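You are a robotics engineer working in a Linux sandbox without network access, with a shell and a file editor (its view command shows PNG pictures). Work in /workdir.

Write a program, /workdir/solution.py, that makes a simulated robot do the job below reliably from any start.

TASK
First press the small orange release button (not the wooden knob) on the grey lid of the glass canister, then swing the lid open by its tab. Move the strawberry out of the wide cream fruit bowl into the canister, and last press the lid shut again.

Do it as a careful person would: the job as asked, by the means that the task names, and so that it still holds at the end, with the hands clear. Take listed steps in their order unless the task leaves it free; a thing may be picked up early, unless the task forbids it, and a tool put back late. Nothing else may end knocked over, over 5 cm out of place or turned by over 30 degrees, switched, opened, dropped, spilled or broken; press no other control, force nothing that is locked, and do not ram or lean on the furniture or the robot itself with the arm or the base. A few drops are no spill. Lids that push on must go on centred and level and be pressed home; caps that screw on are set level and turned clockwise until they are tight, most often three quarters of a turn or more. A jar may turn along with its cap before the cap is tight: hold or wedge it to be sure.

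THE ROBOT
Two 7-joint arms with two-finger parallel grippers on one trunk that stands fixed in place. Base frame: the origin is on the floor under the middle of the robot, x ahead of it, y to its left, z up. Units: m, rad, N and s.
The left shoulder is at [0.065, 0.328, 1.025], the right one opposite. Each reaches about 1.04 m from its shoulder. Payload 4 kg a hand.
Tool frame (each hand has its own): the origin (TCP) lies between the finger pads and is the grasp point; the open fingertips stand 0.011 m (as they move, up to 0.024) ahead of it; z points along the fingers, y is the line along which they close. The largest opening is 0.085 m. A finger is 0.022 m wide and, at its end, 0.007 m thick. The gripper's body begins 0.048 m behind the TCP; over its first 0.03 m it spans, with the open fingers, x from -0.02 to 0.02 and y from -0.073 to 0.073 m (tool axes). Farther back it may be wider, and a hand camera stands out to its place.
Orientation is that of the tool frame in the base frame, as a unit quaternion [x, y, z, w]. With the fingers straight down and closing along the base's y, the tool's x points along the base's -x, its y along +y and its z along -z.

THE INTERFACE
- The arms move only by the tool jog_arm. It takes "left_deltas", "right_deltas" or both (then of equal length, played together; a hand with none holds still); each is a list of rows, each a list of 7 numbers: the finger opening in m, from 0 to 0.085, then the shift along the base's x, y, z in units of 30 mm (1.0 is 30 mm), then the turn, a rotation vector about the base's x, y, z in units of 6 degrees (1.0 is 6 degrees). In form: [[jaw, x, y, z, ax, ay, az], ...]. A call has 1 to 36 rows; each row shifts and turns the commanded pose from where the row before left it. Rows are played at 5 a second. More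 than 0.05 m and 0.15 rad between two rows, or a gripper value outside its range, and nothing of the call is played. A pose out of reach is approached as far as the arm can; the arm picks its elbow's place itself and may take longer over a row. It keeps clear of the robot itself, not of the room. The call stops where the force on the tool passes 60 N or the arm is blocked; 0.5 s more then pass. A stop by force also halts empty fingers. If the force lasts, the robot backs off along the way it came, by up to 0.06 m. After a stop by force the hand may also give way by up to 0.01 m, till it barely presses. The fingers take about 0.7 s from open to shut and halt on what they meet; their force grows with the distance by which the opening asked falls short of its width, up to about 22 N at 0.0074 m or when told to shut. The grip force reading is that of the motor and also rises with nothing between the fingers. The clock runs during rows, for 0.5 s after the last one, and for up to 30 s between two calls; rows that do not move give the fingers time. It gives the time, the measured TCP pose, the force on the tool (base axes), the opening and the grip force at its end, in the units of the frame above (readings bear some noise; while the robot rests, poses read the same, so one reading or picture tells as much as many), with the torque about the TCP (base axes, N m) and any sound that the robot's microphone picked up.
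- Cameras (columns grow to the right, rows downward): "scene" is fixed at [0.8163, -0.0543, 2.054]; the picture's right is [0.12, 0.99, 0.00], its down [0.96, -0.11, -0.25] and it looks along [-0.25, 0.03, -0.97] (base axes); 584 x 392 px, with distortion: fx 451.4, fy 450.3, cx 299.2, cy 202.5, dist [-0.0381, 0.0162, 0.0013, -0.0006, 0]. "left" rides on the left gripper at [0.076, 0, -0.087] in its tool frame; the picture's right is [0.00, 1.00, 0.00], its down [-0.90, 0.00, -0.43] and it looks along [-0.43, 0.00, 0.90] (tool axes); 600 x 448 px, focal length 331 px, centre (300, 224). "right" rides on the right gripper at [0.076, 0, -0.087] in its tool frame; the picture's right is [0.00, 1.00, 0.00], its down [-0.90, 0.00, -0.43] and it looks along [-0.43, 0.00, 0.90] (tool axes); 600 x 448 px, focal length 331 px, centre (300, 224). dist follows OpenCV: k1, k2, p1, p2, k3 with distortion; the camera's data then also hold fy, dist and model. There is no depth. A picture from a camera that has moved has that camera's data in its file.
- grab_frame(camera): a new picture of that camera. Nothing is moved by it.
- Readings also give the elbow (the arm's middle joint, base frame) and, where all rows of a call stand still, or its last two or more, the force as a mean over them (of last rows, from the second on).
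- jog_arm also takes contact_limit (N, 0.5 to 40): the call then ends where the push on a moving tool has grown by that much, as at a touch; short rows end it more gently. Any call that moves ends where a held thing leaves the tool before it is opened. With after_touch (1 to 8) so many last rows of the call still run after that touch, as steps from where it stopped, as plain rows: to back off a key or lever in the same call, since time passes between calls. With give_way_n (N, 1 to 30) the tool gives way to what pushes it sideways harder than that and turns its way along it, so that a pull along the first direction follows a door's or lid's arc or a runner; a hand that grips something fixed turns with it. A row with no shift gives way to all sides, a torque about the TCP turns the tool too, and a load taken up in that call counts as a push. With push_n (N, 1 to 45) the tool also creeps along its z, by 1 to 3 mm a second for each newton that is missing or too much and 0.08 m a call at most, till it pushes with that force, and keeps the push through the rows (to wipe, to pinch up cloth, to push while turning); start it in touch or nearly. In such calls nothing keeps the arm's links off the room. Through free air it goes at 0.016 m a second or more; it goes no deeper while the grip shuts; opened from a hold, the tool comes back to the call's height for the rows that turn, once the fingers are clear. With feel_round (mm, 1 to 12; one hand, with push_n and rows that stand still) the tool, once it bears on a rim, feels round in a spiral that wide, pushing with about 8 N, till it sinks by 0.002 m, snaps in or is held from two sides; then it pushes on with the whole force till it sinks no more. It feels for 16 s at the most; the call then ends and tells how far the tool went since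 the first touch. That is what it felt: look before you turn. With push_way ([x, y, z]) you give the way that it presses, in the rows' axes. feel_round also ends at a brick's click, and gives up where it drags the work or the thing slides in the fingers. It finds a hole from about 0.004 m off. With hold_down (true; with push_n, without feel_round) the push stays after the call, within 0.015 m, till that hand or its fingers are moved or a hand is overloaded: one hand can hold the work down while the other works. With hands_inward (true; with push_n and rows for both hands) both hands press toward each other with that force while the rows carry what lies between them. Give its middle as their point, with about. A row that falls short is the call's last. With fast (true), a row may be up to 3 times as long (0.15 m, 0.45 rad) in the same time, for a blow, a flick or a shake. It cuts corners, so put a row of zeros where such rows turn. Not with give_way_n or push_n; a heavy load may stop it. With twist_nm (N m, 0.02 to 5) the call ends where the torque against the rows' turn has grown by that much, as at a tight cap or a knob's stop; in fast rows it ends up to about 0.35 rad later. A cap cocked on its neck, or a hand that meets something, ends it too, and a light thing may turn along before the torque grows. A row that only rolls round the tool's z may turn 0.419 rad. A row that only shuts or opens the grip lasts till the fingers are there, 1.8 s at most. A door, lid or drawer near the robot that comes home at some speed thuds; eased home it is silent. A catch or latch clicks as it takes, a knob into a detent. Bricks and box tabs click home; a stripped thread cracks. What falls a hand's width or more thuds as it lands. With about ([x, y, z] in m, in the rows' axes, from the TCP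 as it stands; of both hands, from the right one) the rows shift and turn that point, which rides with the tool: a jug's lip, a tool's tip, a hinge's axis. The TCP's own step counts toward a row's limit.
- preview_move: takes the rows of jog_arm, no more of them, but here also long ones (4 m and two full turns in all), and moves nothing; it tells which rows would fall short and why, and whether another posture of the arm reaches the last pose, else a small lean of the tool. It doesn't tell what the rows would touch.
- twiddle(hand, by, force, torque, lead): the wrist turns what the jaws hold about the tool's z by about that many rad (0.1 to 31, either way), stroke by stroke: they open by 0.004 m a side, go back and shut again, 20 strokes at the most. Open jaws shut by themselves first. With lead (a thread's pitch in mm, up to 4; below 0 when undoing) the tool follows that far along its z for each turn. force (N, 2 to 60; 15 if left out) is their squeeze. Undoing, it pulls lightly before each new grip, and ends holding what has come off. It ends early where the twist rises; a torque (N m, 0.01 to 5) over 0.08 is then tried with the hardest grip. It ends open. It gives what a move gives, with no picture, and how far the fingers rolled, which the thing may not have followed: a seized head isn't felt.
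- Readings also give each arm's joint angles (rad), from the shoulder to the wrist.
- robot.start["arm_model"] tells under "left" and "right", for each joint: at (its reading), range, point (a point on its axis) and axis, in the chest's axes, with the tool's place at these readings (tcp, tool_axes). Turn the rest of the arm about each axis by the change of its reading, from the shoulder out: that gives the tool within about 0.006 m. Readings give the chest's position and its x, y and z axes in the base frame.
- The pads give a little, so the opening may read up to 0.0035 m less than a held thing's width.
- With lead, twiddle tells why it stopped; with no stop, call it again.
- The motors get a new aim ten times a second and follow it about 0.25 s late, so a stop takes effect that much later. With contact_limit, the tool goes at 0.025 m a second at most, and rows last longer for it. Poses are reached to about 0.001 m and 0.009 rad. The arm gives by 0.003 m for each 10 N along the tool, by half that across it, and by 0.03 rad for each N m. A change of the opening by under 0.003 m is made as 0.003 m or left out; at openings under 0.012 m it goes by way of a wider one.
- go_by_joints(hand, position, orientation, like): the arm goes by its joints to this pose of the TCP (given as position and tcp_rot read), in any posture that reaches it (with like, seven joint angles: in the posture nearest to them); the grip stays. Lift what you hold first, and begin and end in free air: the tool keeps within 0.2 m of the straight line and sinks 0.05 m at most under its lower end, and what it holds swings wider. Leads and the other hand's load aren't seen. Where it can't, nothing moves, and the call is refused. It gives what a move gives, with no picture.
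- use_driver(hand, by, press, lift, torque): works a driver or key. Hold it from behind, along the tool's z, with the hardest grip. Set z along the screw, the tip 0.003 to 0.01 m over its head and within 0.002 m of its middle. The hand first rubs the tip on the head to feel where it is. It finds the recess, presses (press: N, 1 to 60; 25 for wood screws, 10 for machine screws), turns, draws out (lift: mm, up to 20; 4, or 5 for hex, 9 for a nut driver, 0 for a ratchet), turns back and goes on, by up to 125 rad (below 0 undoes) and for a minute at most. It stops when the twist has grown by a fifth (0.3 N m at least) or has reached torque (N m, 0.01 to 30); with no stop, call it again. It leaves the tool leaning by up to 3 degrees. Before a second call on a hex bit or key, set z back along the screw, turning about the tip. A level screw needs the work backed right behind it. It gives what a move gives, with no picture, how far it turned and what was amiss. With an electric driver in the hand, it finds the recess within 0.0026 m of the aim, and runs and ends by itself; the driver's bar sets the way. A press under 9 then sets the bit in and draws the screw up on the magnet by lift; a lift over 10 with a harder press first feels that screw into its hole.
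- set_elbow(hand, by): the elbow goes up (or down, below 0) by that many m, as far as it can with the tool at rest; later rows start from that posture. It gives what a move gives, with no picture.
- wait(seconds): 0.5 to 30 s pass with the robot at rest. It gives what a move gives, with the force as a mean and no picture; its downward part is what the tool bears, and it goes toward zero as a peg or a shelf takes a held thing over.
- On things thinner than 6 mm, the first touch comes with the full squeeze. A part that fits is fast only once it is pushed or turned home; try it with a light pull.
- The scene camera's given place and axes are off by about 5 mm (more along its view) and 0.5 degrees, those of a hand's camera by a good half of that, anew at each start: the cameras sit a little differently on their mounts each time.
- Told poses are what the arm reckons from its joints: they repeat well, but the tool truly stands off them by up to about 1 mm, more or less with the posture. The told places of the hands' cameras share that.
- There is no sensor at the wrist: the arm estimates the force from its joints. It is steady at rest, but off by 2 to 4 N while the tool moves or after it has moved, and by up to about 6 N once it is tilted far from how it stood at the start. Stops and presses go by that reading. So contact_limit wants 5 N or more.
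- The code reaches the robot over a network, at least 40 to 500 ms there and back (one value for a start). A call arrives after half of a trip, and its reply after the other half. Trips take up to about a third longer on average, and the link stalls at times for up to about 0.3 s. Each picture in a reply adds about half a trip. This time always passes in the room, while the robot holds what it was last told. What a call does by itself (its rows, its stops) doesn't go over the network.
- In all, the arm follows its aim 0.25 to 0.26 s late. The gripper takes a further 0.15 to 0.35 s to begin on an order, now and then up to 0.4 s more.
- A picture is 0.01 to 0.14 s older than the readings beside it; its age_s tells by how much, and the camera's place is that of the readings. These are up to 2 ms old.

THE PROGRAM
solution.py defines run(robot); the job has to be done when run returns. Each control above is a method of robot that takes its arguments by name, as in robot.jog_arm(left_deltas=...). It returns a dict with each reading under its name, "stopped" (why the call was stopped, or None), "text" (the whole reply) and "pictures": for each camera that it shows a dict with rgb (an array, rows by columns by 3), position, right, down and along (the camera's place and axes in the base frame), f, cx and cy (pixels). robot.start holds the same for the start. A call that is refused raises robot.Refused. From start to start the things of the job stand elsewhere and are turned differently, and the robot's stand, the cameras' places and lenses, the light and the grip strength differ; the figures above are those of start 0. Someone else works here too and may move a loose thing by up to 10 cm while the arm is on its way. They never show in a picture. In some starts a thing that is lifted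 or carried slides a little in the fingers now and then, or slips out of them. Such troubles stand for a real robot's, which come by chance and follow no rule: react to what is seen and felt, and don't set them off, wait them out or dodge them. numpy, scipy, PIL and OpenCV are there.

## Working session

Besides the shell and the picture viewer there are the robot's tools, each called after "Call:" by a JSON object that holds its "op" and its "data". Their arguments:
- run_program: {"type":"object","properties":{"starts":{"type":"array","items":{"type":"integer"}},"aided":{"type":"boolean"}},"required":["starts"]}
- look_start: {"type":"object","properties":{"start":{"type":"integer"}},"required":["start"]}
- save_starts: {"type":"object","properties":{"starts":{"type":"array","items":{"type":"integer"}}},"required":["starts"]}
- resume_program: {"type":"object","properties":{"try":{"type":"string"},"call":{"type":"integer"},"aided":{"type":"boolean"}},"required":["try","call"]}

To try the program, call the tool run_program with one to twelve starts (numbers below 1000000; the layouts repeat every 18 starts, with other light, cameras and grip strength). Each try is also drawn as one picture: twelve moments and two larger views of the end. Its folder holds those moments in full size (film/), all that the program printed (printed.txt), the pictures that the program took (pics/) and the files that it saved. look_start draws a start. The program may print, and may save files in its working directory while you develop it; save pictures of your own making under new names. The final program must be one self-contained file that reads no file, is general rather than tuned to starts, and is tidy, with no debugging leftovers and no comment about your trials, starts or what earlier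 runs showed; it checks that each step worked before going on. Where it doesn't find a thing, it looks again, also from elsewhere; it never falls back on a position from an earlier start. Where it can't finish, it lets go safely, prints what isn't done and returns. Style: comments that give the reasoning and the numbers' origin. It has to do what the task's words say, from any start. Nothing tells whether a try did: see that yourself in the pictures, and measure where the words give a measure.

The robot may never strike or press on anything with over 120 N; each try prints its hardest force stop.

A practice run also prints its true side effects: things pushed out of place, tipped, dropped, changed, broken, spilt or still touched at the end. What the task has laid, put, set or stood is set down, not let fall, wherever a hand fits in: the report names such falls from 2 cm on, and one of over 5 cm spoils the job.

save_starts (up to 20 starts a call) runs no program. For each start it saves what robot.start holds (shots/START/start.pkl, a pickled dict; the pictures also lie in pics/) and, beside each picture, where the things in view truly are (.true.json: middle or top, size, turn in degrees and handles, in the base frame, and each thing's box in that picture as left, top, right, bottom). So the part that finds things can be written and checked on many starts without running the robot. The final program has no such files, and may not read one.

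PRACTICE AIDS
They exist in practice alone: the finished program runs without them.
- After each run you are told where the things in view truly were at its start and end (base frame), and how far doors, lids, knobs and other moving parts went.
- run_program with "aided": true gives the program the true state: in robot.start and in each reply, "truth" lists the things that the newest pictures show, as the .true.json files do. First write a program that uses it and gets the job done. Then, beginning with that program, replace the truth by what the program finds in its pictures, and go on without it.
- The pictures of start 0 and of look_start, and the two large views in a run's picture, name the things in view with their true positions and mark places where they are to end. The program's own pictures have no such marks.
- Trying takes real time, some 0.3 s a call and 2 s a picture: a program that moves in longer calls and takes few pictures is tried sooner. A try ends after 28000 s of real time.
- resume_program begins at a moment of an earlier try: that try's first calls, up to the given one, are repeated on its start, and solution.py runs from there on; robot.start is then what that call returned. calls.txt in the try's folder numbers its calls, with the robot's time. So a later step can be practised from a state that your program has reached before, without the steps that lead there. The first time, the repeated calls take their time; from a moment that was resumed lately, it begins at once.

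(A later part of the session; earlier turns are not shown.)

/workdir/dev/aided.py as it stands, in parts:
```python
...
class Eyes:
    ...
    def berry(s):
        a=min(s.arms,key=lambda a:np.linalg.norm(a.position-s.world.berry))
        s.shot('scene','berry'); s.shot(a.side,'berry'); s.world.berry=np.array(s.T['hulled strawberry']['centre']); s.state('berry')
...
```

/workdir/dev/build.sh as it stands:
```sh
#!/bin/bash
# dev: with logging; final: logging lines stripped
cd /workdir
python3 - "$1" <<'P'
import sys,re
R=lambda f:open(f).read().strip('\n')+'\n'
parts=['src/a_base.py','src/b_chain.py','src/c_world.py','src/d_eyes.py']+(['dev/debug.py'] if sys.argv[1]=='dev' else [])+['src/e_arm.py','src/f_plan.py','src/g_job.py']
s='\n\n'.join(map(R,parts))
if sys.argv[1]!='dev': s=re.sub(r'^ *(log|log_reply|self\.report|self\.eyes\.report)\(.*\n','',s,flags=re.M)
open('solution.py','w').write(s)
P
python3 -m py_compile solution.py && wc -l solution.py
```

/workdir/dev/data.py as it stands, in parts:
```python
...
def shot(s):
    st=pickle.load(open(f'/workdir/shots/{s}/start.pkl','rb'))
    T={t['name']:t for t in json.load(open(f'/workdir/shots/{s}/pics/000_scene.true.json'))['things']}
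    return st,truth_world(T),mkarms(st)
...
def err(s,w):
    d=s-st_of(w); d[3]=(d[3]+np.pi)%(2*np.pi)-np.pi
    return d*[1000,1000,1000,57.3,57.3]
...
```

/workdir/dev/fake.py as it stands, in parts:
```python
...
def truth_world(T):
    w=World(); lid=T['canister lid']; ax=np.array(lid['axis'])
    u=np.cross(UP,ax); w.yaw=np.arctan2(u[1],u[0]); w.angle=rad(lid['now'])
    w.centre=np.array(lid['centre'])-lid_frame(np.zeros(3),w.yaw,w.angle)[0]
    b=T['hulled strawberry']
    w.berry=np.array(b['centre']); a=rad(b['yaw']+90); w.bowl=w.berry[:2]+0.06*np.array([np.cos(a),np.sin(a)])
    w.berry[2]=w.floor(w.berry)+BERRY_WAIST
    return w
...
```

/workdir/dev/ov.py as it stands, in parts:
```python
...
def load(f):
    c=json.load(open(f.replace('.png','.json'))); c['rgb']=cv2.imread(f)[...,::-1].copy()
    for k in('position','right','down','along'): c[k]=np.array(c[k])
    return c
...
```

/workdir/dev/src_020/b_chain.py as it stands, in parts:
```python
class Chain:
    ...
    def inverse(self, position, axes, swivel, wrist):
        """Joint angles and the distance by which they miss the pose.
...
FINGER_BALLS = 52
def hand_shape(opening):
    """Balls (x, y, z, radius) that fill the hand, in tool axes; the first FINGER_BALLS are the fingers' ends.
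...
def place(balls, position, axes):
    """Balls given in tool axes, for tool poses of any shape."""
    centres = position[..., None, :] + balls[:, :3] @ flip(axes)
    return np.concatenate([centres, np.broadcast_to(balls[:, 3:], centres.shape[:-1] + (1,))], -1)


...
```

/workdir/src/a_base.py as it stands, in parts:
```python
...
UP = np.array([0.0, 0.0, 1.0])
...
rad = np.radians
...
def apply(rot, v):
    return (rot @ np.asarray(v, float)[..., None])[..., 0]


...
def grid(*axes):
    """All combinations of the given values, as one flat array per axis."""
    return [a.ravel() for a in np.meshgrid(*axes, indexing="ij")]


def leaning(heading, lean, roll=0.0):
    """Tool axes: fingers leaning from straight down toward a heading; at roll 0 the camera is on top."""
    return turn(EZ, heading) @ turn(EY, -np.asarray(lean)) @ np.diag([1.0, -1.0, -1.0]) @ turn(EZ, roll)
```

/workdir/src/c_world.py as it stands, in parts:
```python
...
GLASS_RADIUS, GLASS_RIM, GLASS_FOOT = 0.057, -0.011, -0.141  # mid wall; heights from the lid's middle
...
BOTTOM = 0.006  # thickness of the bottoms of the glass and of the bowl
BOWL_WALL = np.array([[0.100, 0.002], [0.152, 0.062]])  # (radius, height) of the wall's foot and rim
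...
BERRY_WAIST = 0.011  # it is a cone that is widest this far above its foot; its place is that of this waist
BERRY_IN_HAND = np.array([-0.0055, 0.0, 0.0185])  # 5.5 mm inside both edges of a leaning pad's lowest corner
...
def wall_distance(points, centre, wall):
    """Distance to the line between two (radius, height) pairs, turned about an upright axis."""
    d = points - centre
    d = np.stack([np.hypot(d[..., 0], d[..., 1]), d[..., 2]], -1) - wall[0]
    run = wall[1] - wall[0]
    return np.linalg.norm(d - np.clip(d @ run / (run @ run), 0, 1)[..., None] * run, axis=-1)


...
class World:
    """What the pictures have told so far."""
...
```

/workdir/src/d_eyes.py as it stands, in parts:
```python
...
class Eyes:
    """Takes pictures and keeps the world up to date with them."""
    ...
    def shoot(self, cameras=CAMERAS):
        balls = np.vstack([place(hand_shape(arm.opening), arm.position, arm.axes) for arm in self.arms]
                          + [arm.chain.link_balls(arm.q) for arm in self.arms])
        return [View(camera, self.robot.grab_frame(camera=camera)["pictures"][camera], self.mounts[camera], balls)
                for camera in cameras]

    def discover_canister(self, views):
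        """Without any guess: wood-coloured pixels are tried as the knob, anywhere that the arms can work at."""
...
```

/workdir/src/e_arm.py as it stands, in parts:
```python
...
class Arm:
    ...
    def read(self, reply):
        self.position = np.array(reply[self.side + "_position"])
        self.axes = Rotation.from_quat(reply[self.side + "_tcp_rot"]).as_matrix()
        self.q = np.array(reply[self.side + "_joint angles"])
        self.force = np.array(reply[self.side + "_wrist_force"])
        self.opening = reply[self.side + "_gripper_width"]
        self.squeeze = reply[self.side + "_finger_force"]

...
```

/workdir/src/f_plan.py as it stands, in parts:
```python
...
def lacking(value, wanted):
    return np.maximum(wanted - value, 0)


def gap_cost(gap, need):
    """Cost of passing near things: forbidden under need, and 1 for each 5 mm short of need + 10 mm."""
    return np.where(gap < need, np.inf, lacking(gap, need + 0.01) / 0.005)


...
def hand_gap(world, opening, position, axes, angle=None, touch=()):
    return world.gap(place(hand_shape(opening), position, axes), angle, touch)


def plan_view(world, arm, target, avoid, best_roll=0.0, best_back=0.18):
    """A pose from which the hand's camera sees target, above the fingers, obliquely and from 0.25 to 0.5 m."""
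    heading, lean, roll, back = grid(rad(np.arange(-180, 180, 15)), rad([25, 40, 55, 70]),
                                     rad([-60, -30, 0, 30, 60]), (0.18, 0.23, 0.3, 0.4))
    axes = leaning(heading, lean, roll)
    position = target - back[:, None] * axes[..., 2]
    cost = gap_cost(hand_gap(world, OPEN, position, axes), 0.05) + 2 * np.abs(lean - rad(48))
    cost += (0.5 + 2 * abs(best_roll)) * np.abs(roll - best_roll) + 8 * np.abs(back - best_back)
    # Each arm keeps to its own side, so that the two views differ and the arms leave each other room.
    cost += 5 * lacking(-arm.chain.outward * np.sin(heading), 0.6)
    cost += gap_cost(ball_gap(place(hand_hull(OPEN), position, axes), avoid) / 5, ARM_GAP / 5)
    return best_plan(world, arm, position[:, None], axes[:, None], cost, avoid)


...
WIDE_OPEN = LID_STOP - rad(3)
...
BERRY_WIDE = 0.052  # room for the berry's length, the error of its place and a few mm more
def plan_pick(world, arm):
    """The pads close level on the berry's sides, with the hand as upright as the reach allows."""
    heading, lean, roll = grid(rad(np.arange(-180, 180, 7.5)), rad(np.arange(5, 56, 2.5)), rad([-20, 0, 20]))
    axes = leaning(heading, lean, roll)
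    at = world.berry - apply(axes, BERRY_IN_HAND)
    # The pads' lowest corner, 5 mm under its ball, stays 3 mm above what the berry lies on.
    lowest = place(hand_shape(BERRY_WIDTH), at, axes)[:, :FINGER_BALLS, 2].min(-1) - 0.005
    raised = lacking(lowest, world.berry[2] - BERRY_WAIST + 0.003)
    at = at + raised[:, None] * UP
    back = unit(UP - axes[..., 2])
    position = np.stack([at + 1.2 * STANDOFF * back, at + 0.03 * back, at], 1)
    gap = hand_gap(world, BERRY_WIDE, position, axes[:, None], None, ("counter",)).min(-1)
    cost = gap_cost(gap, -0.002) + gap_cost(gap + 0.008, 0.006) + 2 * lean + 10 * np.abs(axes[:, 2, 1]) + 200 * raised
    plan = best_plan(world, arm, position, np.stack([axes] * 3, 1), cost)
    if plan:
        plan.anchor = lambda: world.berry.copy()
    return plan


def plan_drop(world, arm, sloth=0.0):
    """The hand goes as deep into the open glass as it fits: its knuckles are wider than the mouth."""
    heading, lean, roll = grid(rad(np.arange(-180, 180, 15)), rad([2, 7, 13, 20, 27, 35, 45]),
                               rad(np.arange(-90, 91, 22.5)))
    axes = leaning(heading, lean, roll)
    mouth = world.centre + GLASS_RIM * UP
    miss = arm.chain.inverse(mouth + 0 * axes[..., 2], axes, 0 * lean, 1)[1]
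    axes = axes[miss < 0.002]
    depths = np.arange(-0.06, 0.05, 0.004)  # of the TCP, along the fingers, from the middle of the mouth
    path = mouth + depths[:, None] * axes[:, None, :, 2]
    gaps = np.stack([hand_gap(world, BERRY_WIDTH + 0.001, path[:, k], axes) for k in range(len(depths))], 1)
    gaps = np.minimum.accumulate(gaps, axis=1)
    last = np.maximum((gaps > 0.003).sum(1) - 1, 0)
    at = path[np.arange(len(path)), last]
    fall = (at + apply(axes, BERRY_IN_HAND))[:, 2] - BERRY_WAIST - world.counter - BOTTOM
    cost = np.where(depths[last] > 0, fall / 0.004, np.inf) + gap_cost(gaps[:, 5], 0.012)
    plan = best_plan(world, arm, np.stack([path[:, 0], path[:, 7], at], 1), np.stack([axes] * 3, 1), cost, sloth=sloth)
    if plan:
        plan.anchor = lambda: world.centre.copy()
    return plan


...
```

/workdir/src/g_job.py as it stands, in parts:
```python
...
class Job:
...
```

```bash
cd /workdir; cat > dev/t_pick2.py <<'E'
exec(open('/workdir/dev/fake.py').read().split("if __name__")[0])
s=15
st=pickle.load(open(f'/workdir/shots/{s}/start.pkl','rb'))
T={t['name']:t for t in json.load(open(f'/workdir/shots/{s}/pics/000_scene.true.json'))['things']}
job=Job(SimpleNamespace(start=st)); w=job.world; w.__dict__.update(truth_world(T).__dict__); w.angle=WIDE_OPEN
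print(w.centre,w.berry,w.bowl,job.arms[0].chain.upper,job.arms[0].chain.fore,job.arms[0].chain.hand,job.arms[0].chain.shoulder)
arm=job.arms[0]
for p in ((0.934,0.1),(0.994,0.16),(0.994,0.1),(1.03,0.1),(0.95,0.058)):
    w.berry=np.array([*p,w.berry[2]]); print(p)
    h=np.arctan2(p[1]-0.328,p[0]-0.065)
    for roll in (0,180):
      for lean in range(30,75,5):
        axes=leaning(h,rad(lean),rad(roll)); at=w.berry-axes@BERRY_IN_HAND
        g=[hand_gap(w,BERRY_WIDE,at,axes,None,('counter',))]
        balls=place(hand_shape(BERRY_WIDE),at,axes); gg=wall_distance(balls[:,:3],np.append(w.bowl,w.counter),BOWL_WALL)-BOTTOM-balls[:,3]
        q,miss=arm.chain.inverse(at,axes,0.0,1)
        if roll==0: print('  lean',lean,'gap',np.round(g,4),hand_shape(BERRY_WIDE)[gg.argmin()],gg.min().round(4),'q',q.round(2),miss.round(4))
E
python3 dev/t_pick2.py
```

```text
[ 0.639 -0.092  1.055] [0.934 0.1   0.931] [0.994 0.1  ] 0.42072035657469975 0.3142749990130098 0.30950033777388475 [0.06  0.335 1.025]
(0.934, 0.1)
  lean 30 gap [0.008] [-0.052 -0.009 -0.089  0.011] 0.0078 q [ 0.26  1.3  -0.    0.03 -0.    1.28  0.  ] 0.0345
  lean 35 gap [0.] [-0.052 -0.009 -0.089  0.011] 0.0004 q [ 0.26  1.31 -0.    0.03 -0.    1.18  0.  ] 0.0072
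  lean 40 gap [-0.004] [-0.052 -0.009 -0.089  0.011] -0.0038 q [ 0.26  1.15  0.    0.46 -0.    0.83  0.  ] 0.0
  lean 45 gap [-0.002] [ 0.     0.    -0.11   0.046] -0.0019 q [ 0.26  1.06 -0.    0.71 -0.    0.59  0.  ] 0.0
  lean 50 gap [-0.01] [ 0.     0.    -0.11   0.046] -0.0102 q [ 0.26  1.02 -0.    0.87 -0.    0.38  0.  ] 0.0
  lean 55 gap [-0.018] [-0.008  0.016 -0.088  0.026] -0.0178 q [ 0.26  0.99 -0.    1.01 -0.01  0.18  0.01] 0.0
  lean 60 gap [-0.026] [-0.008 -0.016 -0.088  0.026] -0.0259 q [ 0.26  0.99 -0.    1.11 -2.78  0.    2.78] 0.0005
  lean 65 gap [-0.028] [-0.008 -0.016 -0.088  0.026] -0.0277 q [ 0.26  0.99 -0.    1.19 -3.14  0.18  3.14] 0.0
  lean 70 gap [-0.028] [ 0.008 -0.016 -0.088  0.026] -0.0276 q [ 0.26  1.01  0.    1.26 -3.14  0.34  3.14] 0.0
(0.994, 0.16)
  lean 30 gap [0.008] [-0.007 -0.029  0.017  0.004] 0.0078 q [ 0.18  1.32 -0.    0.03 -0.    1.27  0.  ] 0.0787
  lean 35 gap [0.008] [-0.007 -0.029  0.017  0.004] 0.0077 q [ 0.18  1.33 -0.    0.03 -0.    1.17  0.  ] 0.0515
  lean 40 gap [0.002] [-0.052 -0.009 -0.089  0.011] 0.0015 q [ 0.18  1.34  0.    0.03 -0.    1.07  0.  ] 0.0254
  lean 45 gap [-0.007] [-0.052 -0.009 -0.089  0.011] -0.0073 q [ 0.18  1.36 -0.    0.03 -0.    0.96  0.  ] 0.0005
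  lean 50 gap [-0.016] [-0.052 -0.009 -0.089  0.011] -0.0158 q [ 0.18  1.18  0.    0.5  -0.    0.58  0.  ] 0.0
  lean 55 gap [-0.016] [-0.052  0.009 -0.089  0.011] -0.0158 q [ 0.18  1.13 -0.    0.7  -0.    0.35  0.  ] 0.0
  lean 60 gap [-0.021] [ 0.     0.    -0.11   0.046] -0.0214 q [ 0.18  1.1   0.    0.84 -0.    0.15  0.  ] 0.0
  lean 65 gap [-0.032] [ 0.     0.    -0.11   0.046] -0.032 q [ 0.18  1.1   0.    0.94  3.13  0.03 -3.13] 0.0
  lean 70 gap [-0.042] [ 0.     0.    -0.11   0.046] -0.042 q [ 0.18  1.11 -0.    1.02  3.14  0.2  -3.14] 0.0
(0.994, 0.1)
  lean 30 gap [0.037] [-0.052  0.009 -0.089  0.011] 0.0428 q [ 0.24  1.32  0.    0.03 -0.    1.26  0.  ] 0.0909
  lean 35 gap [0.033] [-0.052 -0.009 -0.089  0.011] 0.0329 q [ 0.24  1.33  0.    0.03 -0.    1.17  0.  ] 0.0638
  lean 40 gap [0.023] [-0.052 -0.009 -0.089  0.011] 0.0233 q [ 0.24  1.35 -0.    0.03 -0.    1.06  0.  ] 0.0376
  lean 45 gap [0.013] [-0.052  0.006 -0.11   0.011] 0.0127 q [ 0.24  1.37 -0.    0.03 -0.    0.96  0.  ] 0.0128
  lean 50 gap [0.002] [-0.052  0.006 -0.11   0.011] 0.0021 q [ 0.24  1.26  0.    0.34 -0.    0.67  0.  ] 0.0
  lean 55 gap [-0.008] [-0.052  0.006 -0.11   0.011] -0.0081 q [ 0.24  1.18 -0.    0.59 -0.    0.41  0.  ] 0.0
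  lean 60 gap [-0.016] [-0.052 -0.006 -0.11   0.011] -0.0163 q [ 0.24  1.14  0.    0.75 -0.01  0.2   0.01] 0.0
  lean 65 gap [-0.022] [ 0.     0.    -0.146  0.046] -0.022 q [ 0.24  1.13 -0.    0.86 -0.09  0.01  0.09] 0.0
  lean 70 gap [-0.036] [ 0.     0.    -0.146  0.046] -0.0356 q [ 0.24  1.14 -0.    0.94 -3.14  0.16  3.14] 0.0
(1.03, 0.1)
  lean 30 gap [0.037] [ 0.007 -0.029  0.017  0.004] 0.0366 q [ 0.23  1.33 -0.    0.03 -0.    1.25  0.  ] 0.125
  lean 35 gap [0.034] [ 0.007 -0.029  0.017  0.004] 0.0375 q [ 0.23  1.34  0.    0.03 -0.    1.16  0.  ] 0.0979
  lean 40 gap [0.032] [ 0.007 -0.029  0.017  0.004] 0.0384 q [ 0.23  1.36 -0.    0.03 -0.    1.05  0.  ] 0.0719
  lean 45 gap [0.029] [-0.052 -0.006 -0.11   0.011] 0.0385 q [ 0.23  1.37  0.    0.03 -0.    0.95  0.  ] 0.0472
  lean 50 gap [0.025] [-0.052 -0.006 -0.11   0.011] 0.0278 q [ 0.23  1.4  -0.    0.03 -0.    0.84  0.  ] 0.0243
  lean 55 gap [0.018] [-0.052 -0.006 -0.11   0.011] 0.0177 q [ 0.23  1.42  0.    0.03 -0.    0.73  0.  ] 0.0034
  lean 60 gap [0.008] [-0.052 -0.006 -0.11   0.011] 0.0081 q [ 0.23  1.29 -0.    0.41 -0.    0.39  0.  ] 0.0
  lean 65 gap [-0.007] [ 0.     0.    -0.182  0.046] -0.0067 q [ 0.23  1.25 -0.    0.59 -0.01  0.17  0.01] 0.0
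  lean 70 gap [-0.023] [ 0.     0.    -0.182  0.046] -0.0233 q [ 0.23  1.24 -0.    0.7  -3.14  0.02  3.14] 0.0
(0.95, 0.058)
  lean 30 gap [0.009] [-0.007  0.029  0.017  0.004] 0.0085 q [ 0.29  1.31 -0.    0.03 -0.    1.27  0.  ] 0.0606
  lean 35 gap [0.001] [-0.052  0.009 -0.089  0.011] 0.0014 q [ 0.29  1.32  0.    0.03 -0.    1.17  0.  ] 0.0333
  lean 40 gap [-0.009] [-0.052  0.009 -0.089  0.011] -0.0086 q [ 0.29  1.34  0.    0.03 -0.    1.07  0.  ] 0.0071
  lean 45 gap [-0.016] [-0.052  0.009 -0.089  0.011] -0.0158 q [ 0.29  1.18 -0.    0.45 -0.    0.73  0.  ] 0.0
  lean 50 gap [-0.012] [-0.052 -0.009 -0.089  0.011] -0.0119 q [ 0.29  1.11  0.    0.68 -0.    0.48  0.  ] 0.0
  lean 55 gap [-0.017] [ 0.     0.    -0.11   0.046] -0.0174 q [ 0.29  1.07  0.    0.84 -0.01  0.27  0.01] 0.0
  lean 60 gap [-0.028] [ 0.     0.    -0.11   0.046] -0.0277 q [ 0.29  1.05 -0.    0.96 -0.02  0.08  0.02] 0.0
  lean 65 gap [-0.038] [ 0.     0.    -0.11   0.046] -0.0376 q [ 0.3   1.05  0.    1.05 -3.14  0.09  3.14] 0.0
  lean 70 gap [-0.045] [ 0.     0.    -0.11   0.046] -0.0448 q [ 0.3   1.06 -0.    1.12 -3.14  0.26  3.14] 0.0
```

```bash
cd /workdir; cat > dev/t_pick3.py <<'E'
exec(open('/workdir/dev/fake.py').read().split("if __name__")[0])
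s=int(sys.argv[1])
st=pickle.load(open(f'/workdir/shots/{s}/start.pkl','rb'))
T={t['name']:t for t in json.load(open(f'/workdir/shots/{s}/pics/000_scene.true.json'))['things']}
job=Job(SimpleNamespace(start=st)); w=job.world; w.__dict__.update(truth_world(T).__dict__); w.angle=WIDE_OPEN
b0=w.berry.copy(); print(b0,w.bowl)
for dy in np.arange(0.075,-0.08,-0.025):
    row=[]
    for dx in np.arange(-0.075,0.08,0.025):
        p=w.bowl+[dx,dy]
        if np.hypot(dx,dy)>0.08 or np.linalg.norm(p-b0[:2])>0.105: row.append('      .     '); continue
        best=(-1,)
        for arm in job.arms:
            heading, lean, roll = grid(rad(np.arange(-90, 90, 3)), rad(np.arange(25, 70, 1.25)), rad([-20,-10, 0,10, 20]))
            axes=leaning(heading,lean,roll); at=np.append(p,b0[2])-apply(axes,BERRY_IN_HAND)
            q,miss=arm.chain.inverse(at,axes,0*lean,1); ok=(miss<0.001)&(q[:,3]>0.16)
            if not ok.any(): continue
            axes,at,lean,roll=axes[ok],at[ok],lean[ok],roll[ok]
            lowest = place(hand_shape(BERRY_WIDE), at, axes)[:, :FINGER_BALLS, 2].min(-1) - 0.005
            raised = lacking(lowest, b0[2] - BERRY_WAIST + 0.003); at=at+raised[:,None]*UP
            g=hand_gap(w,BERRY_WIDE,at,axes,None,('counter',))-(raised>0.004)
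            i=g.argmax(); best=max(best,(g[i],arm.side[0],np.degrees(lean[i]),np.degrees(roll[i])))
        row.append(f'{1000*best[0]:4.0f}{best[1]}{best[2]:3.0f}{best[3]:4.0f}' if len(best)>1 else '    none    ')
    print(*row,flush=True)
E
export OMP_NUM_THREADS=1 OPENBLAS_NUM_THREADS=1; python3 dev/t_pick3.py 9 > /tmp/f1.txt & python3 dev/t_pick3.py 15; wait; cat /tmp/f1.txt
```

```text
[0.934 0.1   0.931] [0.994 0.1  ]
      .            .         4l 41  20   -6l 50   0       .            .            .     
      .         7l 38  20   -3l 41 -20    1l 48 -10    9l 54 -10       .            .     
   7l 34  10   -1l 38  20   -3l 42  10    5l 48 -10   11l 54 -10       .            .     
   9l 36 -20   -4l 39 -20   -1l 44 -10    5l 49 -10   12l 55 -10       .            .     
  10l 36 -20   -4l 41  20    0l 45  10    8l 50  10   15l 56  10       .            .     
      .        -1l 45 -10    2l 49  10    9l 53  10   16l 59  10       .            .     
      .            .        -5l 51 -10    2l 56 -10       .            .            .     
[ 0.913 -0.135  0.931] [ 0.955 -0.177]
      .            .         1r 61  10    7r 63  10    8r 64  10       .            .     
      .         8r 31  20   18r 40  20   23r 41  20   22r 55   0   18r 58  10       .     
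  11r 29  20   11r 30  20   20r 35  20   29r 39 -10   29r 44   0   26r 49   0       .     
  14r 28  20   13r 29 -20   19r 34 -20   30r 38 -20   30r 42   0   27r 48   0       .     
  11r 29 -20   12r 29 -20   19r 32  20   28r 39  20   30r 42   0       .            .     
      .        14r 28 -20   13r 35 -20   22r 40 -20       .            .            .     
      .            .            .            .            .            .            .     
```

```bash
cd /workdir; python3 - <<'P'
def sub(f,a,b):
    s=open(f).read(); assert s.count(a)==1,(f,a,s.count(a)); open(f,'w').write(s.replace(a,b))
F='src/f_plan.py'
sub(F,'''    heading, lean, roll = grid(rad(np.arange(-180, 180, 7.5)), rad(np.arange(5, 56, 2.5)), rad([-20, 0, 20]))
    axes = leaning(heading, lean, roll)
    at = world.berry - apply(axes, BERRY_IN_HAND)
''','''    heading, lean, roll = grid(rad(np.arange(-180, 180, 6)), rad(np.arange(5, 64, 1.5)), rad([-20, -10, 0, 10, 20]))
    axes = in_reach(arm, world.berry, leaning(heading, lean, roll), BERRY_IN_HAND)
    at = world.berry - apply(axes, BERRY_IN_HAND)
''')
sub(F,'''    cost = gap_cost(gap, -0.002) + gap_cost(gap + 0.008, 0.006) + 2 * lean + 10 * np.abs(axes[:, 2, 1]) + 200 * raised
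''','''    # At the very end of its reach the hand can only just clear the heavy bowl's rim; if need be it may brush it.
    cost = gap_cost(gap, -0.006) + 300 * lacking(gap, 0.008)
    cost += 2 * np.arccos(-axes[:, 2, 2]) + 10 * np.abs(axes[:, 2, 1]) + 200 * raised
''')
sub(F,'''    axes = leaning(heading, lean, roll)
    mouth = world.centre + GLASS_RIM * UP
    miss = arm.chain.inverse(mouth + 0 * axes[..., 2], axes, 0 * lean, 1)[1]
    axes = axes[miss < 0.002]
''','''    mouth = world.centre + GLASS_RIM * UP
    axes = in_reach(arm, mouth, leaning(heading, lean, roll), np.zeros(3))
''')
sub(F,'''def plan_view(''','''def in_reach(arm, point, axes, on_tool):
    """Those tool axes with which the arm is long enough to bring a spot on the tool to a point."""
    return axes[arm.chain.inverse(point - apply(axes, on_tool), axes, np.zeros(len(axes)), 1)[1] < 0.002]


def plan_view(''')
P
cat > dev/t_pick4.py <<'E'
exec(open('/workdir/dev/fake.py').read().split("if __name__")[0])
import resource
s=int(sys.argv[1])
st=pickle.load(open(f'/workdir/shots/{s}/start.pkl','rb'))
T={t['name']:t for t in json.load(open(f'/workdir/shots/{s}/pics/000_scene.true.json'))['things']}
job=Job(SimpleNamespace(start=st)); w=job.world; w.__dict__.update(truth_world(T).__dict__); w.angle=WIDE_OPEN
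b0=w.berry.copy(); print(b0,w.bowl); ts=[]
for dy in np.arange(0.075,-0.08,-0.025):
    row=[]
    for dx in np.arange(-0.075,0.08,0.025):
        p=w.bowl+[dx,dy]
        if np.hypot(dx,dy)>0.08 or np.linalg.norm(p-b0[:2])>0.105: row.append('      .     '); continue
        w.berry=np.append(p,b0[2]); t=time.time()
        pl=[x for x in (plan_pick(w,arm) for arm in job.arms) if x]; ts.append(time.time()-t)
        if not pl: row.append('    none    '); continue
        x=min(pl,key=lambda x:x.cost); g=hand_gap(w,BERRY_WIDE,x.position[-1],x.axes[-1],None,('counter',))
        row.append(f'{1000*g:4.0f}{x.arm.side[0]}{np.degrees(np.arccos(-x.axes[0,2,2])):3.0f}{np.degrees(x.axes[0,2,1]):4.0f}')
    print(*row,flush=True)
print(max(ts),resource.getrusage(0).ru_maxrss/1e3)
w.berry=np.array([1.3,0,0.93]); print(plan_pick(w,job.arms[0]))
w.centre=np.array([1.3,0,1.05]); print(plan_drop(w,job.arms[0]))
E
export OMP_NUM_THREADS=1 OPENBLAS_NUM_THREADS=1; python3 dev/t_pick4.py 6 > /tmp/f1.txt 2>&1 & python3 dev/t_pick4.py 15; wait; cat /tmp/f1.txt
```

```text
[0.934 0.1   0.931] [0.994 0.1  ]
      .            .         2l 44 -14   -6l 50   0       .            .            .     
      .         4l 40   0   -5l 48  -7   -0l 47   0    4l 53   0       .            .     
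   4l 37   0   -3l 46   0   -5l 43   0    3l 48   0    9l 53   0       .            .     
   6l 38   0   -5l 40  12   -3l 44   0    5l 48   0    8l 56   0       .            .     
   4l 38   6   -5l 47   0   -2l 46   0    5l 50   0    9l 58   0       .            .     
      .        -2l 46   7    2l 50  -8    4l 54   0    7l 60   0       .            .     
      .            .        -5l 54   0   -0l 59   0       .            .            .     
0.5827326774597168 265.748
None
None
[0.701 0.135 0.931] [0.743 0.177]
      .            .            .            .            .            .            .     
      .         8l  5   0   13l  8   0   16l 11   0       .            .            .     
   9l  5   0   18l  7   0   35l  8   0   37l 11   0   30l 14   0       .            .     
  12l  5   0   29l  7   0   44l  9   0   44l 11   0   43l 16   0   27l 18   0       .     
  11l  7   0   21l  8   0   32l  9   0   37l 13   0   29l 16   0   19l 18   0       .     
      .        10l  9   0   13l  9   0   16l 13   0   12l 17   0    9l 20   0       .     
      .            .         8r 26   0    8l 29   0    9l 30   0       .            .     
3.336230754852295 951.7
None
None
```

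```bash
cd /workdir; python3 - <<'P'
def sub(f,a,b):
    s=open(f).read(); assert s.count(a)==1,(f,a,s.count(a)); open(f,'w').write(s.replace(a,b))
F='src/f_plan.py'
sub(F,'''    """Those tool axes with which the arm is long enough to bring a spot on the tool to a point."""
    return axes[arm.chain.inverse(point - apply(axes, on_tool), axes, np.zeros(len(axes)), 1)[1] < 0.002]
''','''    """Those tool axes (a sample of 2500 at most) with which the arm can bring a spot on the tool to a point."""
    miss = arm.chain.inverse(point - apply(axes, on_tool), axes, np.zeros(len(axes)), 1)[1]
    return np.random.default_rng(0).permutation(axes[miss < 0.002])[:2500]
''')
P
export OMP_NUM_THREADS=1 OPENBLAS_NUM_THREADS=1; python3 dev/t_pick4.py 6 > /tmp/f1.txt 2>&1 &
cat > dev/t_disc.py <<'E'
exec(open('/workdir/dev/data.py').read())
LOG=[]
def log(*a): pass
Eyes.report=lambda s,t:None
_bf=best_fit
def best_fit(*a):
    f=_bf(*a); LOG.append((f.hits.sum(),f.points.sum())); return f
for s in eval(sys.argv[1]):
    st,tw,arms=shot(s); w=World()
    rb=SimpleNamespace(grab_frame=lambda camera:st); e=Eyes(rb,arms,w)
    try: e.discover_canister(e.shoot()); print(s,LOG[-1],round(LOG[-1][0]/LOG[-1][1],2),err(w.state,tw).round(0),flush=True)
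    except Trouble as t: print(s,'TROUBLE',t)
E
timeout 550 python3 dev/t_disc.py 'SHOTS' > /tmp/f2.txt 2>&1; wait; cat /tmp/f1.txt; sed 's/np.int64//;s/np.float64//' /tmp/f2.txt | paste - - | column -t -s$'\t'
```

```text
[0.701 0.135 0.931] [0.743 0.177]
      .            .            .            .            .            .            .     
      .         8l  5   0   12l  8   0   16l 11   0       .            .            .     
  11l  5   0   15l  7   0   33l  8   0   37l 11   0   29l 14   0       .            .     
  14l  5   0   31l  7   0   45l  8   0   44l 11   0   43l 16   0   26l 18   0       .     
  11l  7   0   21l  8   0   32l  9   0   37l 13   0   29l 16   0   21l 18   0       .     
      .         8l 11   0   13l  9   0   16l 13   0   12l 17   0    9l 20   0       .     
      .            .         8r 26   0    8l 30   0    9l 30   0       .            .     
1.6174871921539307 406.088
None
Nonebash: column: command not found
```

```bash
cd /workdir; sed 's/np.int64//;s/np.float64//' /tmp/f2.txt | paste - - 
```

```text
0 ((97), (101.0)) 0.96 [-5.  3. -2. -1.  0.]	1 ((105), (104.5)) 1.0 [-2. -1. -7.  0. -0.]
2 ((109), (119.5)) 0.91 [-0.  2. -4.  0. -0.]	3 ((128), (120.5)) 1.06 [-1.  0.  2. -0.  0.]
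4 ((125), (123.0)) 1.02 [-5. -7.  2. -1.  0.]	5 ((112), (110.5)) 1.01 [ 3. -1.  4. -0.  0.]
6 ((126), (122.0)) 1.03 [-3. -7.  3.  0. -0.]	7 ((101), (99.5)) 1.02 [9. 1. 2. 0. 0.]
8 ((107), (100.0)) 1.07 [-0.  4. -0. -0. -0.]	9 ((120), (140.0)) 0.86 [  5.  -2. -11.  -0.   0.]
10 ((117), (111.5)) 1.05 [ -5.  -3. -11.  -0.   0.]	11 ((121), (128.5)) 0.94 [ 1. -5.  3.  0. -0.]
12 ((117), (110.0)) 1.06 [-1.  3.  1.  0. -0.]	13 ((107), (111.0)) 0.96 [ 5. -2.  0. -0. -0.]
14 ((133), (125.5)) 1.06 [-2. -0.  7. -1.  0.]	15 ((104), (110.0)) 0.95 [  0. -12.  -8.  -1.  -0.]
16 ((131), (135.5)) 0.97 [ 4. 13. -7. -0. -0.]	17 ((152), (142.5)) 1.07 [ 0. -0. -4.  1. -0.]
100 ((126), (115.5)) 1.09 [ 5.  0. -6.  0.  0.]	101 ((114), (111.0)) 1.03 [-2. -6.  2.  0. -0.]
102 ((109), (111.0)) 0.98 [ 7. -8.  5.  0. -0.]	103 ((108), (107.5)) 1.0 [ -3.  -3. -13.  -0.  -0.]
104 ((129), (120.5)) 1.07 [ 0.  5.  3. -0.  0.]	105 ((112), (115.0)) 0.97 [2. 7. 0. 0. 0.]
106 ((96), (105.0)) 0.91 [ 1.  0.  2. -1.  0.]	107 ((130), (214.5)) 0.61 [ 13.   2. -15.  -0.   0.]
108 ((97), (108.0)) 0.9 [-1.  8. -3. -0. -0.]	109 ((89), (111.5)) 0.8 [-14.  11. -11.  -1.  -0.]
110 ((94), (97.5)) 0.96 [ 4. -2. -5.  0.  0.]	111 ((126), (121.0)) 1.04 [  1.  -3. -11.  -0.   0.]
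112 ((125), (125.5)) 1.0 [ 0.  4.  2. -0. -0.]	113 ((93), (119.0)) 0.78 [-15.   9. -16.  -0.  -0.]
114 ((113), (123.5)) 0.91 [ 2. -8.  4.  1. -0.]	115 ((109), (99.0)) 1.1 [ 3. -2. -6.  0.  0.]
116 ((128), (121.5)) 1.05 [  3.   3. -10.  -0.   0.]	117 ((88), (108.0)) 0.81 [ 0.  3.  3.  1. -0.]
118 ((109), (132.5)) 0.82 [  0.  -7. -14.   0.   0.]	119 ((124), (122.0)) 1.02 [ 5. -0. -2.  1.  0.]
120 ((116), (117.5)) 0.99 [ 3. -2. -1. -0. -0.]	121 ((134), (123.5)) 1.09 [ 3. -2. -2. -1. -0.]
122 ((113), (118.5)) 0.95 [ 4.  8. -6. -1. -0.]	123 ((99), (103.0)) 0.96 [-3. -7. -9. -0.  0.]
124 ((89), (108.5)) 0.82 [ -2.  -6. -15.  -1.   0.]	125 ((143), (133.5)) 1.07 [ 4. -6. -5.  0.  0.]
126 ((110), (109.0)) 1.01 [-1.  4. -8. -0.  0.]	127 ((110), (107.0)) 1.03 [-0. -2. -0. -1. -0.]
128 ((107), (120.5)) 0.89 [-7.  8.  4. -0. -0.]	129 ((134), (123.0)) 1.09 [7. 6. 1. 0. 0.]
130 ((119), (122.5)) 0.97 [-1. -0.  3. -0.  0.]	131 ((105), (113.0)) 0.93 [ 3.  1. -0.  1. -0.]
132 ((162), (149.0)) 1.09 [ 1. -2.  2. -0. -0.]	133 ((85), (99.0)) 0.86 [ -1.   5. -14.   1.   0.]
134 ((126), (116.0)) 1.09 [ 2. -1. -4. -0.  0.]	135 ((117), (134.0)) 0.87 [ 7. -6. -9.  0.  0.]
136 ((123), (119.0)) 1.03 [ 5. -2. -4.  0. -0.]	137 ((121), (117.5)) 1.03 [-6. -2.  3.  0.  0.]
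138 ((119), (119.0)) 1.0 [ 6. -5. -5. -0.  0.]	139 ((125), (127.0)) 0.98 [-6. -5. -5.  0. -0.]
```

```bash
cd /workdir; dev/build.sh dev
```

```text
1372 solution.py
```

Call:
{"op": "run_program", "data": {"starts": [303,304,305,306,307,308,309,310,311,312,313,314], "aided": true}}

```text
start 303: the program ran to its end; ended at 348 s after 194 calls; force stops 0; side effects: none; picture: runs/024_start303/film.png
truly, at the start (base frame, m): canister vent button middle [0.605, -0.113, 1.067], slid to -0.0 (shut 0.0, open 0.003); canister lid middle [0.639, -0.092, 1.055], turned to -0.0 degrees (shut 0.0, open 100.0); hulled strawberry middle [0.934, 0.1, 0.936], turned -90.0 degrees; vacuum canister middle [0.64, -0.092, 0.979], turned -112.0 degrees; canister pump middle [0.654, -0.098, 1.115], slid to -0.0 (shut 0.0, open 0.028)
truly, at the end (base frame, m): canister vent button middle [0.605, -0.113, 1.067], slid to -0.0 (shut 0.0, open 0.003); canister lid middle [0.639, -0.092, 1.055], turned to -0.0 degrees (shut 0.0, open 100.0); hulled strawberry middle [0.653, -0.108, 0.936], turned -143.0 degrees; vacuum canister middle [0.64, -0.092, 0.979], turned -112.0 degrees; canister pump middle [0.654, -0.097, 1.115], slid to -0.0 (shut 0.0, open 0.028)
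truly, parts that move: canister vent button slides from 0 (shut) to 3 (open) mm: -0 at the start, -0 to 3 on the way, -0 at the end; canister lid turns from 0 (shut) to 100 (open) degrees: -0 at the start, -0 to 96.3 on the way, -0 at the end; canister pump slides from 0 (shut) to 28 (open) mm: -0 at the start, -0 to -0 on the way, -0 at the end; island top drawer slides from 0 (shut) to 440 (open) mm: 0 at the start, 0 to 0 on the way, 0 at the end; island middle drawer slides from 0 (shut) to 440 (open) mm: 0 at the start, 0 to 0 on the way, 0 at the end
Done.

start 304: the program ran to its end; ended at 261 s after 174 calls; force stops 0; side effects: none; picture: runs/024_start304/film.png
truly, at the start (base frame, m): canister vent button middle [0.594, -0.054, 1.067], slid to -0.0 (shut 0.0, open 0.003); canister lid middle [0.554, -0.062, 1.055], turned to -0.0 degrees (shut 0.0, open 100.0); hulled strawberry middle [0.8, -0.014, 0.936], turned -90.0 degrees; vacuum canister middle [0.553, -0.061, 0.979], turned 47.0 degrees; canister pump middle [0.542, -0.051, 1.115], slid to -0.0 (shut 0.0, open 0.028)
truly, at the end (base frame, m): canister vent button middle [0.594, -0.054, 1.067], slid to -0.0 (shut 0.0, open 0.003); canister lid middle [0.554, -0.062, 1.055], turned to -0.0 degrees (shut 0.0, open 100.0); hulled strawberry middle [0.522, -0.058, 0.936], turned -166.0 degrees; vacuum canister middle [0.553, -0.061, 0.979], turned 47.0 degrees; canister pump middle [0.542, -0.051, 1.115], slid to -0.0 (shut 0.0, open 0.028); stoneware fruit bowl middle [0.86, -0.014, 0.948], turned -90.0 degrees
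truly, parts that move: canister vent button slides from 0 (shut) to 3 (open) mm: -0 at the start, -0 to 3 on the way, -0 at the end; canister lid turns from 0 (shut) to 100 (open) degrees: -0 at the start, -0 to 96.9 on the way, -0 at the end; canister pump slides from 0 (shut) to 28 (open) mm: -0 at the start, -0 to -0 on the way, -0 at the end
Done.

start 305: the program ran to its end; ended at 332 s after 184 calls; force stops 0; side effects: none; picture: runs/024_start305/film.png
truly, at the start (base frame, m): canister vent button middle [0.52, 0.16, 1.067], slid to -0.0 (shut 0.0, open 0.003); canister lid middle [0.558, 0.147, 1.055], turned to -0.0 degrees (shut 0.0, open 100.0); hulled strawberry middle [0.821, -0.098, 0.936], turned -135.0 degrees; vacuum canister middle [0.559, 0.146, 0.979], turned -163.0 degrees; canister pump middle [0.563, 0.131, 1.115], slid to -0.0 (shut 0.0, open 0.028)
truly, at the end (base frame, m): canister vent button middle [0.52, 0.16, 1.067], slid to -0.0 (shut 0.0, open 0.003); canister lid middle [0.559, 0.147, 1.055], turned to -0.0 degrees (shut 0.0, open 100.0); hulled strawberry middle [0.539, 0.133, 0.93], turned 2.0 degrees; vacuum canister middle [0.559, 0.146, 0.979], turned -163.0 degrees; canister pump middle [0.564, 0.132, 1.115], slid to -0.0 (shut 0.0, open 0.028)
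truly, parts that move: canister vent button slides from 0 (shut) to 3 (open) mm: -0 at the start, -0 to 3 on the way, -0 at the end; canister lid turns from 0 (shut) to 100 (open) degrees: -0 at the start, -0 to 96.4 on the way, -0 at the end; canister pump slides from 0 (shut) to 28 (open) mm: -0 at the start, -0 to -0 on the way, -0 at the end; island top drawer slides from 0 (shut) to 440 (open) mm: 0 at the start, 0 to 0 on the way, 0 at the end; island middle drawer slides from 0 (shut) to 440 (open) mm: 0 at the start, 0 to 0 on the way, 0 at the end
Done.

start 306: the program ran to its end; ended at 335 s after 189 calls; force stops 0; side effects: none; picture: runs/024_start306/film.png
truly, at the start (base frame, m): canister vent button middle [0.712, 0.076, 1.067], slid to -0.0 (shut 0.0, open 0.003); canister lid middle [0.675, 0.092, 1.055], turned to -0.0 degrees (shut 0.0, open 100.0); hulled strawberry middle [0.893, -0.045, 0.936], turned -135.0 degrees; vacuum canister middle [0.675, 0.093, 0.979], turned 12.0 degrees; canister pump middle [0.671, 0.108, 1.115], slid to -0.0 (shut 0.0, open 0.028)
truly, at the end (base frame, m): canister vent button middle [0.714, 0.074, 1.067], slid to -0.0 (shut 0.0, open 0.003); canister lid middle [0.677, 0.091, 1.055], turned to -0.0 degrees (shut 0.0, open 100.0); hulled strawberry middle [0.682, 0.103, 0.934], turned -111.0 degrees; vacuum canister middle [0.676, 0.091, 0.979], turned 13.0 degrees; canister pump middle [0.673, 0.106, 1.115], slid to -0.0 (shut 0.0, open 0.028); stoneware fruit bowl middle [0.936, -0.087, 0.948], turned -135.0 degrees
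truly, parts that move: canister vent button slides from 0 (shut) to 3 (open) mm: -0 at the start, -0 to 3 on the way, -0 at the end; canister lid turns from 0 (shut) to 100 (open) degrees: -0 at the start, -0 to 96.4 on the way, -0 at the end; canister pump slides from 0 (shut) to 28 (open) mm: -0 at the start, -0 to -0 on the way, -0 at the end
Done.

start 307: the program ran to its end; ended at 328 s after 217 calls; force stops 0; side effects: berry broken; picture: runs/024_start307/film.png
truly, at the start (base frame, m): canister vent button middle [0.562, -0.011, 1.067], slid to -0.0 (shut 0.0, open 0.003); canister lid middle [0.522, -0.015, 1.055], turned to -0.0 degrees (shut 0.0, open 100.0); hulled strawberry middle [0.834, 0.15, 0.936], turned -90.0 degrees; vacuum canister middle [0.521, -0.014, 0.979], turned 41.0 degrees; canister pump middle [0.511, -0.003, 1.115], slid to -0.0 (shut 0.0, open 0.028)
truly, at the end (base frame, m): canister vent button middle [0.562, -0.012, 1.067], slid to -0.0 (shut 0.0, open 0.003); canister lid middle [0.522, -0.015, 1.055], turned to -0.0 degrees (shut 0.0, open 100.0); hulled strawberry middle [0.534, 0.014, 0.929], turned 1.0 degrees; vacuum canister middle [0.521, -0.014, 0.979], turned 41.0 degrees; canister pump middle [0.511, -0.003, 1.115], slid to -0.0 (shut 0.0, open 0.028); stoneware fruit bowl middle [0.894, 0.15, 0.948], turned -90.0 degrees
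truly, parts that move: canister vent button slides from 0 (shut) to 3 (open) mm: -0 at the start, -0 to 3 on the way, -0 at the end; canister lid turns from 0 (shut) to 100 (open) degrees: -0 at the start, -0 to 96.4 on the way, -0 at the end; canister pump slides from 0 (shut) to 28 (open) mm: -0 at the start, -0 to -0 on the way, -0 at the end
Trouble: the strawberry did not come up with the fingers.
Done.

start 308: the program ran to its end; ended at 330 s after 175 calls; force stops 0; side effects: none; picture: runs/024_start308/film.png
truly, at the start (base frame, m): canister vent button middle [0.617, -0.039, 1.067], slid to -0.0 (shut 0.0, open 0.003); canister lid middle [0.577, -0.039, 1.055], turned to -0.0 degrees (shut 0.0, open 100.0); hulled strawberry middle [0.8, 0.007, 0.936], turned -90.0 degrees; vacuum canister middle [0.576, -0.038, 0.979], turned 36.0 degrees; canister pump middle [0.567, -0.026, 1.115], slid to -0.0 (shut 0.0, open 0.028)
truly, at the end (base frame, m): canister vent button middle [0.618, -0.041, 1.067], slid to -0.0 (shut 0.0, open 0.003); canister lid middle [0.577, -0.04, 1.055], turned to -0.0 degrees (shut 0.0, open 100.0); hulled strawberry middle [0.595, -0.036, 0.932], turned -97.0 degrees; vacuum canister middle [0.576, -0.039, 0.979], turned 35.0 degrees; canister pump middle [0.568, -0.027, 1.115], slid to -0.0 (shut 0.0, open 0.028); stoneware fruit bowl middle [0.86, 0.007, 0.948], turned -90.0 degrees
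truly, parts that move: canister vent button slides from 0 (shut) to 3 (open) mm: -0 at the start, -0 to 3 on the way, -0 at the end; canister lid turns from 0 (shut) to 100 (open) degrees: -0 at the start, -0 to 96.1 on the way, -0 at the end; canister pump slides from 0 (shut) to 28 (open) mm: -0 at the start, -0 to -0 on the way, -0 at the end
Done.

start 309: the program ran to its end; ended at 296 s after 181 calls; force stops 0; side effects: none; picture: runs/024_start309/film.png
truly, at the start (base frame, m): canister vent button middle [0.627, -0.124, 1.067], slid to -0.0 (shut 0.0, open 0.003); canister lid middle [0.601, -0.092, 1.055], turned to -0.0 degrees (shut 0.0, open 100.0); hulled strawberry middle [0.728, 0.163, 0.936], turned -45.0 degrees; vacuum canister middle [0.602, -0.091, 0.979], turned -16.0 degrees; canister pump middle [0.606, -0.077, 1.115], slid to -0.0 (shut 0.0, open 0.028)
truly, at the end (base frame, m): canister vent button middle [0.628, -0.125, 1.067], slid to -0.0 (shut 0.0, open 0.003); canister lid middle [0.602, -0.093, 1.055], turned to -0.0 degrees (shut 0.0, open 100.0); vacuum canister middle [0.602, -0.092, 0.979], turned -15.0 degrees; canister pump middle [0.606, -0.078, 1.115], slid to -0.0 (shut 0.0, open 0.028); stoneware fruit bowl middle [0.771, 0.205, 0.948], turned -45.0 degrees
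truly, parts that move: canister vent button slides from 0 (shut) to 3 (open) mm: -0 at the start, -0 to 3 on the way, -0 at the end; canister lid turns from 0 (shut) to 100 (open) degrees: -0 at the start, -0 to 97.1 on the way, -0 at the end; canister pump slides from 0 (shut) to 28 (open) mm: -0 at the start, -0 to -0 on the way, -0 at the end
Done.

start 310: the program ran to its end; ended at 282 s after 190 calls; force stops 0; side effects: none; picture: runs/024_start310/film.png
truly, at the start (base frame, m): canister vent button middle [0.577, -0.098, 1.067], slid to -0.0 (shut 0.0, open 0.003); canister lid middle [0.593, -0.06, 1.055], turned to -0.0 degrees (shut 0.0, open 100.0); hulled strawberry middle [0.821, 0.1, 0.936], turned -90.0 degrees; vacuum canister middle [0.594, -0.06, 0.979], turned -77.0 degrees; canister pump middle [0.609, -0.057, 1.115], slid to -0.0 (shut 0.0, open 0.028)
truly, at the end (base frame, m): canister vent button middle [0.576, -0.099, 1.067], slid to -0.0 (shut 0.0, open 0.003); canister lid middle [0.591, -0.061, 1.055], turned to -0.0 degrees (shut 0.0, open 100.0); vacuum canister middle [0.592, -0.061, 0.979], turned -76.0 degrees; canister pump middle [0.607, -0.058, 1.115], slid to -0.0 (shut 0.0, open 0.028); stoneware fruit bowl middle [0.881, 0.1, 0.948], turned -90.0 degrees
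truly, parts that move: canister vent button slides from 0 (shut) to 3 (open) mm: -0 at the start, -0 to 3 on the way, -0 at the end; canister lid turns from 0 (shut) to 100 (open) degrees: -0 at the start, -0 to 96.8 on the way, -0 at the end; canister pump slides from 0 (shut) to 28 (open) mm: -0 at the start, -0 to -0 on the way, -0 at the end
Trouble: the strawberry is not to be seen.
Done.

start 311: the program ran to its end; ended at 438 s after 306 calls; force stops 0; side effects: berry broken; picture: runs/024_start311/film.png
truly, at the start (base frame, m): canister vent button middle [0.681, 0.061, 1.067], slid to -0.0 (shut 0.0, open 0.003); canister lid middle [0.64, 0.068, 1.055], turned to -0.0 degrees (shut 0.0, open 100.0); hulled strawberry middle [0.87, -0.049, 0.936], turned -135.0 degrees; vacuum canister middle [0.64, 0.069, 0.979], turned 27.0 degrees; canister pump middle [0.633, 0.082, 1.115], slid to -0.0 (shut 0.0, open 0.028)
truly, at the end (base frame, m): canister vent button middle [0.683, 0.061, 1.067], slid to -0.0 (shut 0.0, open 0.003); canister lid middle [0.642, 0.066, 1.055], turned to -0.0 degrees (shut 0.0, open 100.0); hulled strawberry middle [0.668, 0.093, 0.928], turned -53.0 degrees; vacuum canister middle [0.642, 0.067, 0.979], turned 28.0 degrees; canister pump middle [0.635, 0.08, 1.115], slid to -0.0 (shut 0.0, open 0.028); stoneware fruit bowl middle [0.913, -0.091, 0.948], turned -135.0 degrees
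truly, parts that move: canister vent button slides from 0 (shut) to 3 (open) mm: -0 at the start, -0 to 3 on the way, -0 at the end; canister lid turns from 0 (shut) to 100 (open) degrees: -0 at the start, -0 to 95.8 on the way, -0 at the end; canister pump slides from 0 (shut) to 28 (open) mm: -0 at the start, -0 to -0 on the way, -0 at the end; island top drawer slides from 0 (shut) to 440 (open) mm: 0 at the start, 0 to 0 on the way, 0 at the end
Trouble: the strawberry did not come up with the fingers.
Trouble: the strawberry did not come up with the fingers.
Trouble: the strawberry did not come up with the fingers.
Trouble: the strawberry did not come up with the fingers.
Done.

start 312: the program ran to its end; ended at 430 s after 234 calls; force stops 0; side effects: berry broken; picture: runs/024_start312/film.png
truly, at the start (base frame, m): canister vent button middle [0.542, -0.039, 1.067], slid to -0.0 (shut 0.0, open 0.003); canister lid middle [0.575, -0.063, 1.055], turned to -0.0 degrees (shut 0.0, open 100.0); hulled strawberry middle [0.701, 0.135, 0.936], turned -45.0 degrees; vacuum canister middle [0.575, -0.064, 0.979], turned 179.0 degrees; canister pump middle [0.575, -0.079, 1.115], slid to -0.0 (shut 0.0, open 0.028); stoneware fruit bowl middle [0.743, 0.177, 0.948], turned -45.0 degrees
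truly, at the end (base frame, m): canister vent button middle [0.544, -0.037, 1.067], slid to -0.0 (shut 0.0, open 0.003); canister lid middle [0.576, -0.062, 1.055], turned to -0.0 degrees (shut 0.0, open 100.0); vacuum canister middle [0.576, -0.063, 0.979], turned 178.0 degrees; canister pump middle [0.576, -0.078, 1.115], slid to -0.0 (shut 0.0, open 0.028); stoneware fruit bowl middle [0.743, 0.177, 0.948], turned -45.0 degrees
truly, parts that move: canister vent button slides from 0 (shut) to 3 (open) mm: -0 at the start, -0 to 3 on the way, -0 at the end; canister lid turns from 0 (shut) to 100 (open) degrees: -0 at the start, -0 to 96.8 on the way, -0 at the end; canister pump slides from 0 (shut) to 28 (open) mm: -0 at the start, -0 to -0 on the way, -0 at the end
Trouble: the strawberry did not come up with the fingers.
Done.

start 313: the program ran to its end; ended at 281 s after 184 calls; force stops 0; side effects: none; picture: runs/024_start313/film.png
truly, at the start (base frame, m): canister vent button middle [0.651, -0.152, 1.067], slid to -0.0 (shut 0.0, open 0.003); canister lid middle [0.69, -0.161, 1.055], turned to -0.0 degrees (shut 0.0, open 100.0); hulled strawberry middle [0.885, 0.175, 0.936], turned -45.0 degrees; vacuum canister middle [0.691, -0.162, 0.979], turned -156.0 degrees; canister pump middle [0.697, -0.176, 1.115], slid to -0.0 (shut 0.0, open 0.028)
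truly, at the end (base frame, m): canister vent button middle [0.651, -0.151, 1.067], slid to -0.0 (shut 0.0, open 0.003); canister lid middle [0.691, -0.16, 1.055], turned to -0.0 degrees (shut 0.0, open 100.0); hulled strawberry middle [0.68, -0.142, 0.93], turned 155.0 degrees; vacuum canister middle [0.691, -0.161, 0.979], turned -156.0 degrees; canister pump middle [0.697, -0.174, 1.115], slid to -0.0 (shut 0.0, open 0.028); stoneware fruit bowl middle [0.928, 0.218, 0.948], turned -45.0 degrees
truly, parts that move: canister vent button slides from 0 (shut) to 3 (open) mm: -0 at the start, -0 to 3 on the way, -0 at the end; canister lid turns from 0 (shut) to 100 (open) degrees: -0 at the start, -0 to 97.3 on the way, -0 at the end; canister pump slides from 0 (shut) to 28 (open) mm: -0 at the start, -0 to -0 on the way, -0 at the end
Done.

start 314: the program ran to its end; ended at 246 s after 166 calls; force stops 0; side effects: none; picture: runs/024_start314/film.png
truly, at the start (base frame, m): canister vent button middle [0.571, -0.087, 1.067], slid to -0.0 (shut 0.0, open 0.003); canister lid middle [0.576, -0.127, 1.055], turned to -0.0 degrees (shut 0.0, open 100.0); hulled strawberry middle [0.801, 0.189, 0.936], turned -45.0 degrees; vacuum canister middle [0.575, -0.128, 0.979], turned 132.0 degrees; canister pump middle [0.564, -0.138, 1.115], slid to -0.0 (shut 0.0, open 0.028)
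truly, at the end (base frame, m): canister vent button middle [0.573, -0.086, 1.067], slid to -0.0 (shut 0.0, open 0.003); canister lid middle [0.577, -0.127, 1.055], turned to -0.0 degrees (shut 0.0, open 100.0); hulled strawberry middle [0.579, -0.147, 0.934], turned -130.0 degrees; vacuum canister middle [0.576, -0.127, 0.979], turned 132.0 degrees; canister pump middle [0.565, -0.137, 1.115], slid to -0.0 (shut 0.0, open 0.028)
truly, parts that move: canister vent button slides from 0 (shut) to 3 (open) mm: -0 at the start, -0 to -0 on the way, -0 at the end; canister lid turns from 0 (shut) to 100 (open) degrees: -0 at the start, -0 to 96.6 on the way, -0 at the end; canister pump slides from 0 (shut) to 28 (open) mm: -0 at the start, -0 to -0 on the way, -0 at the end
Done.
```

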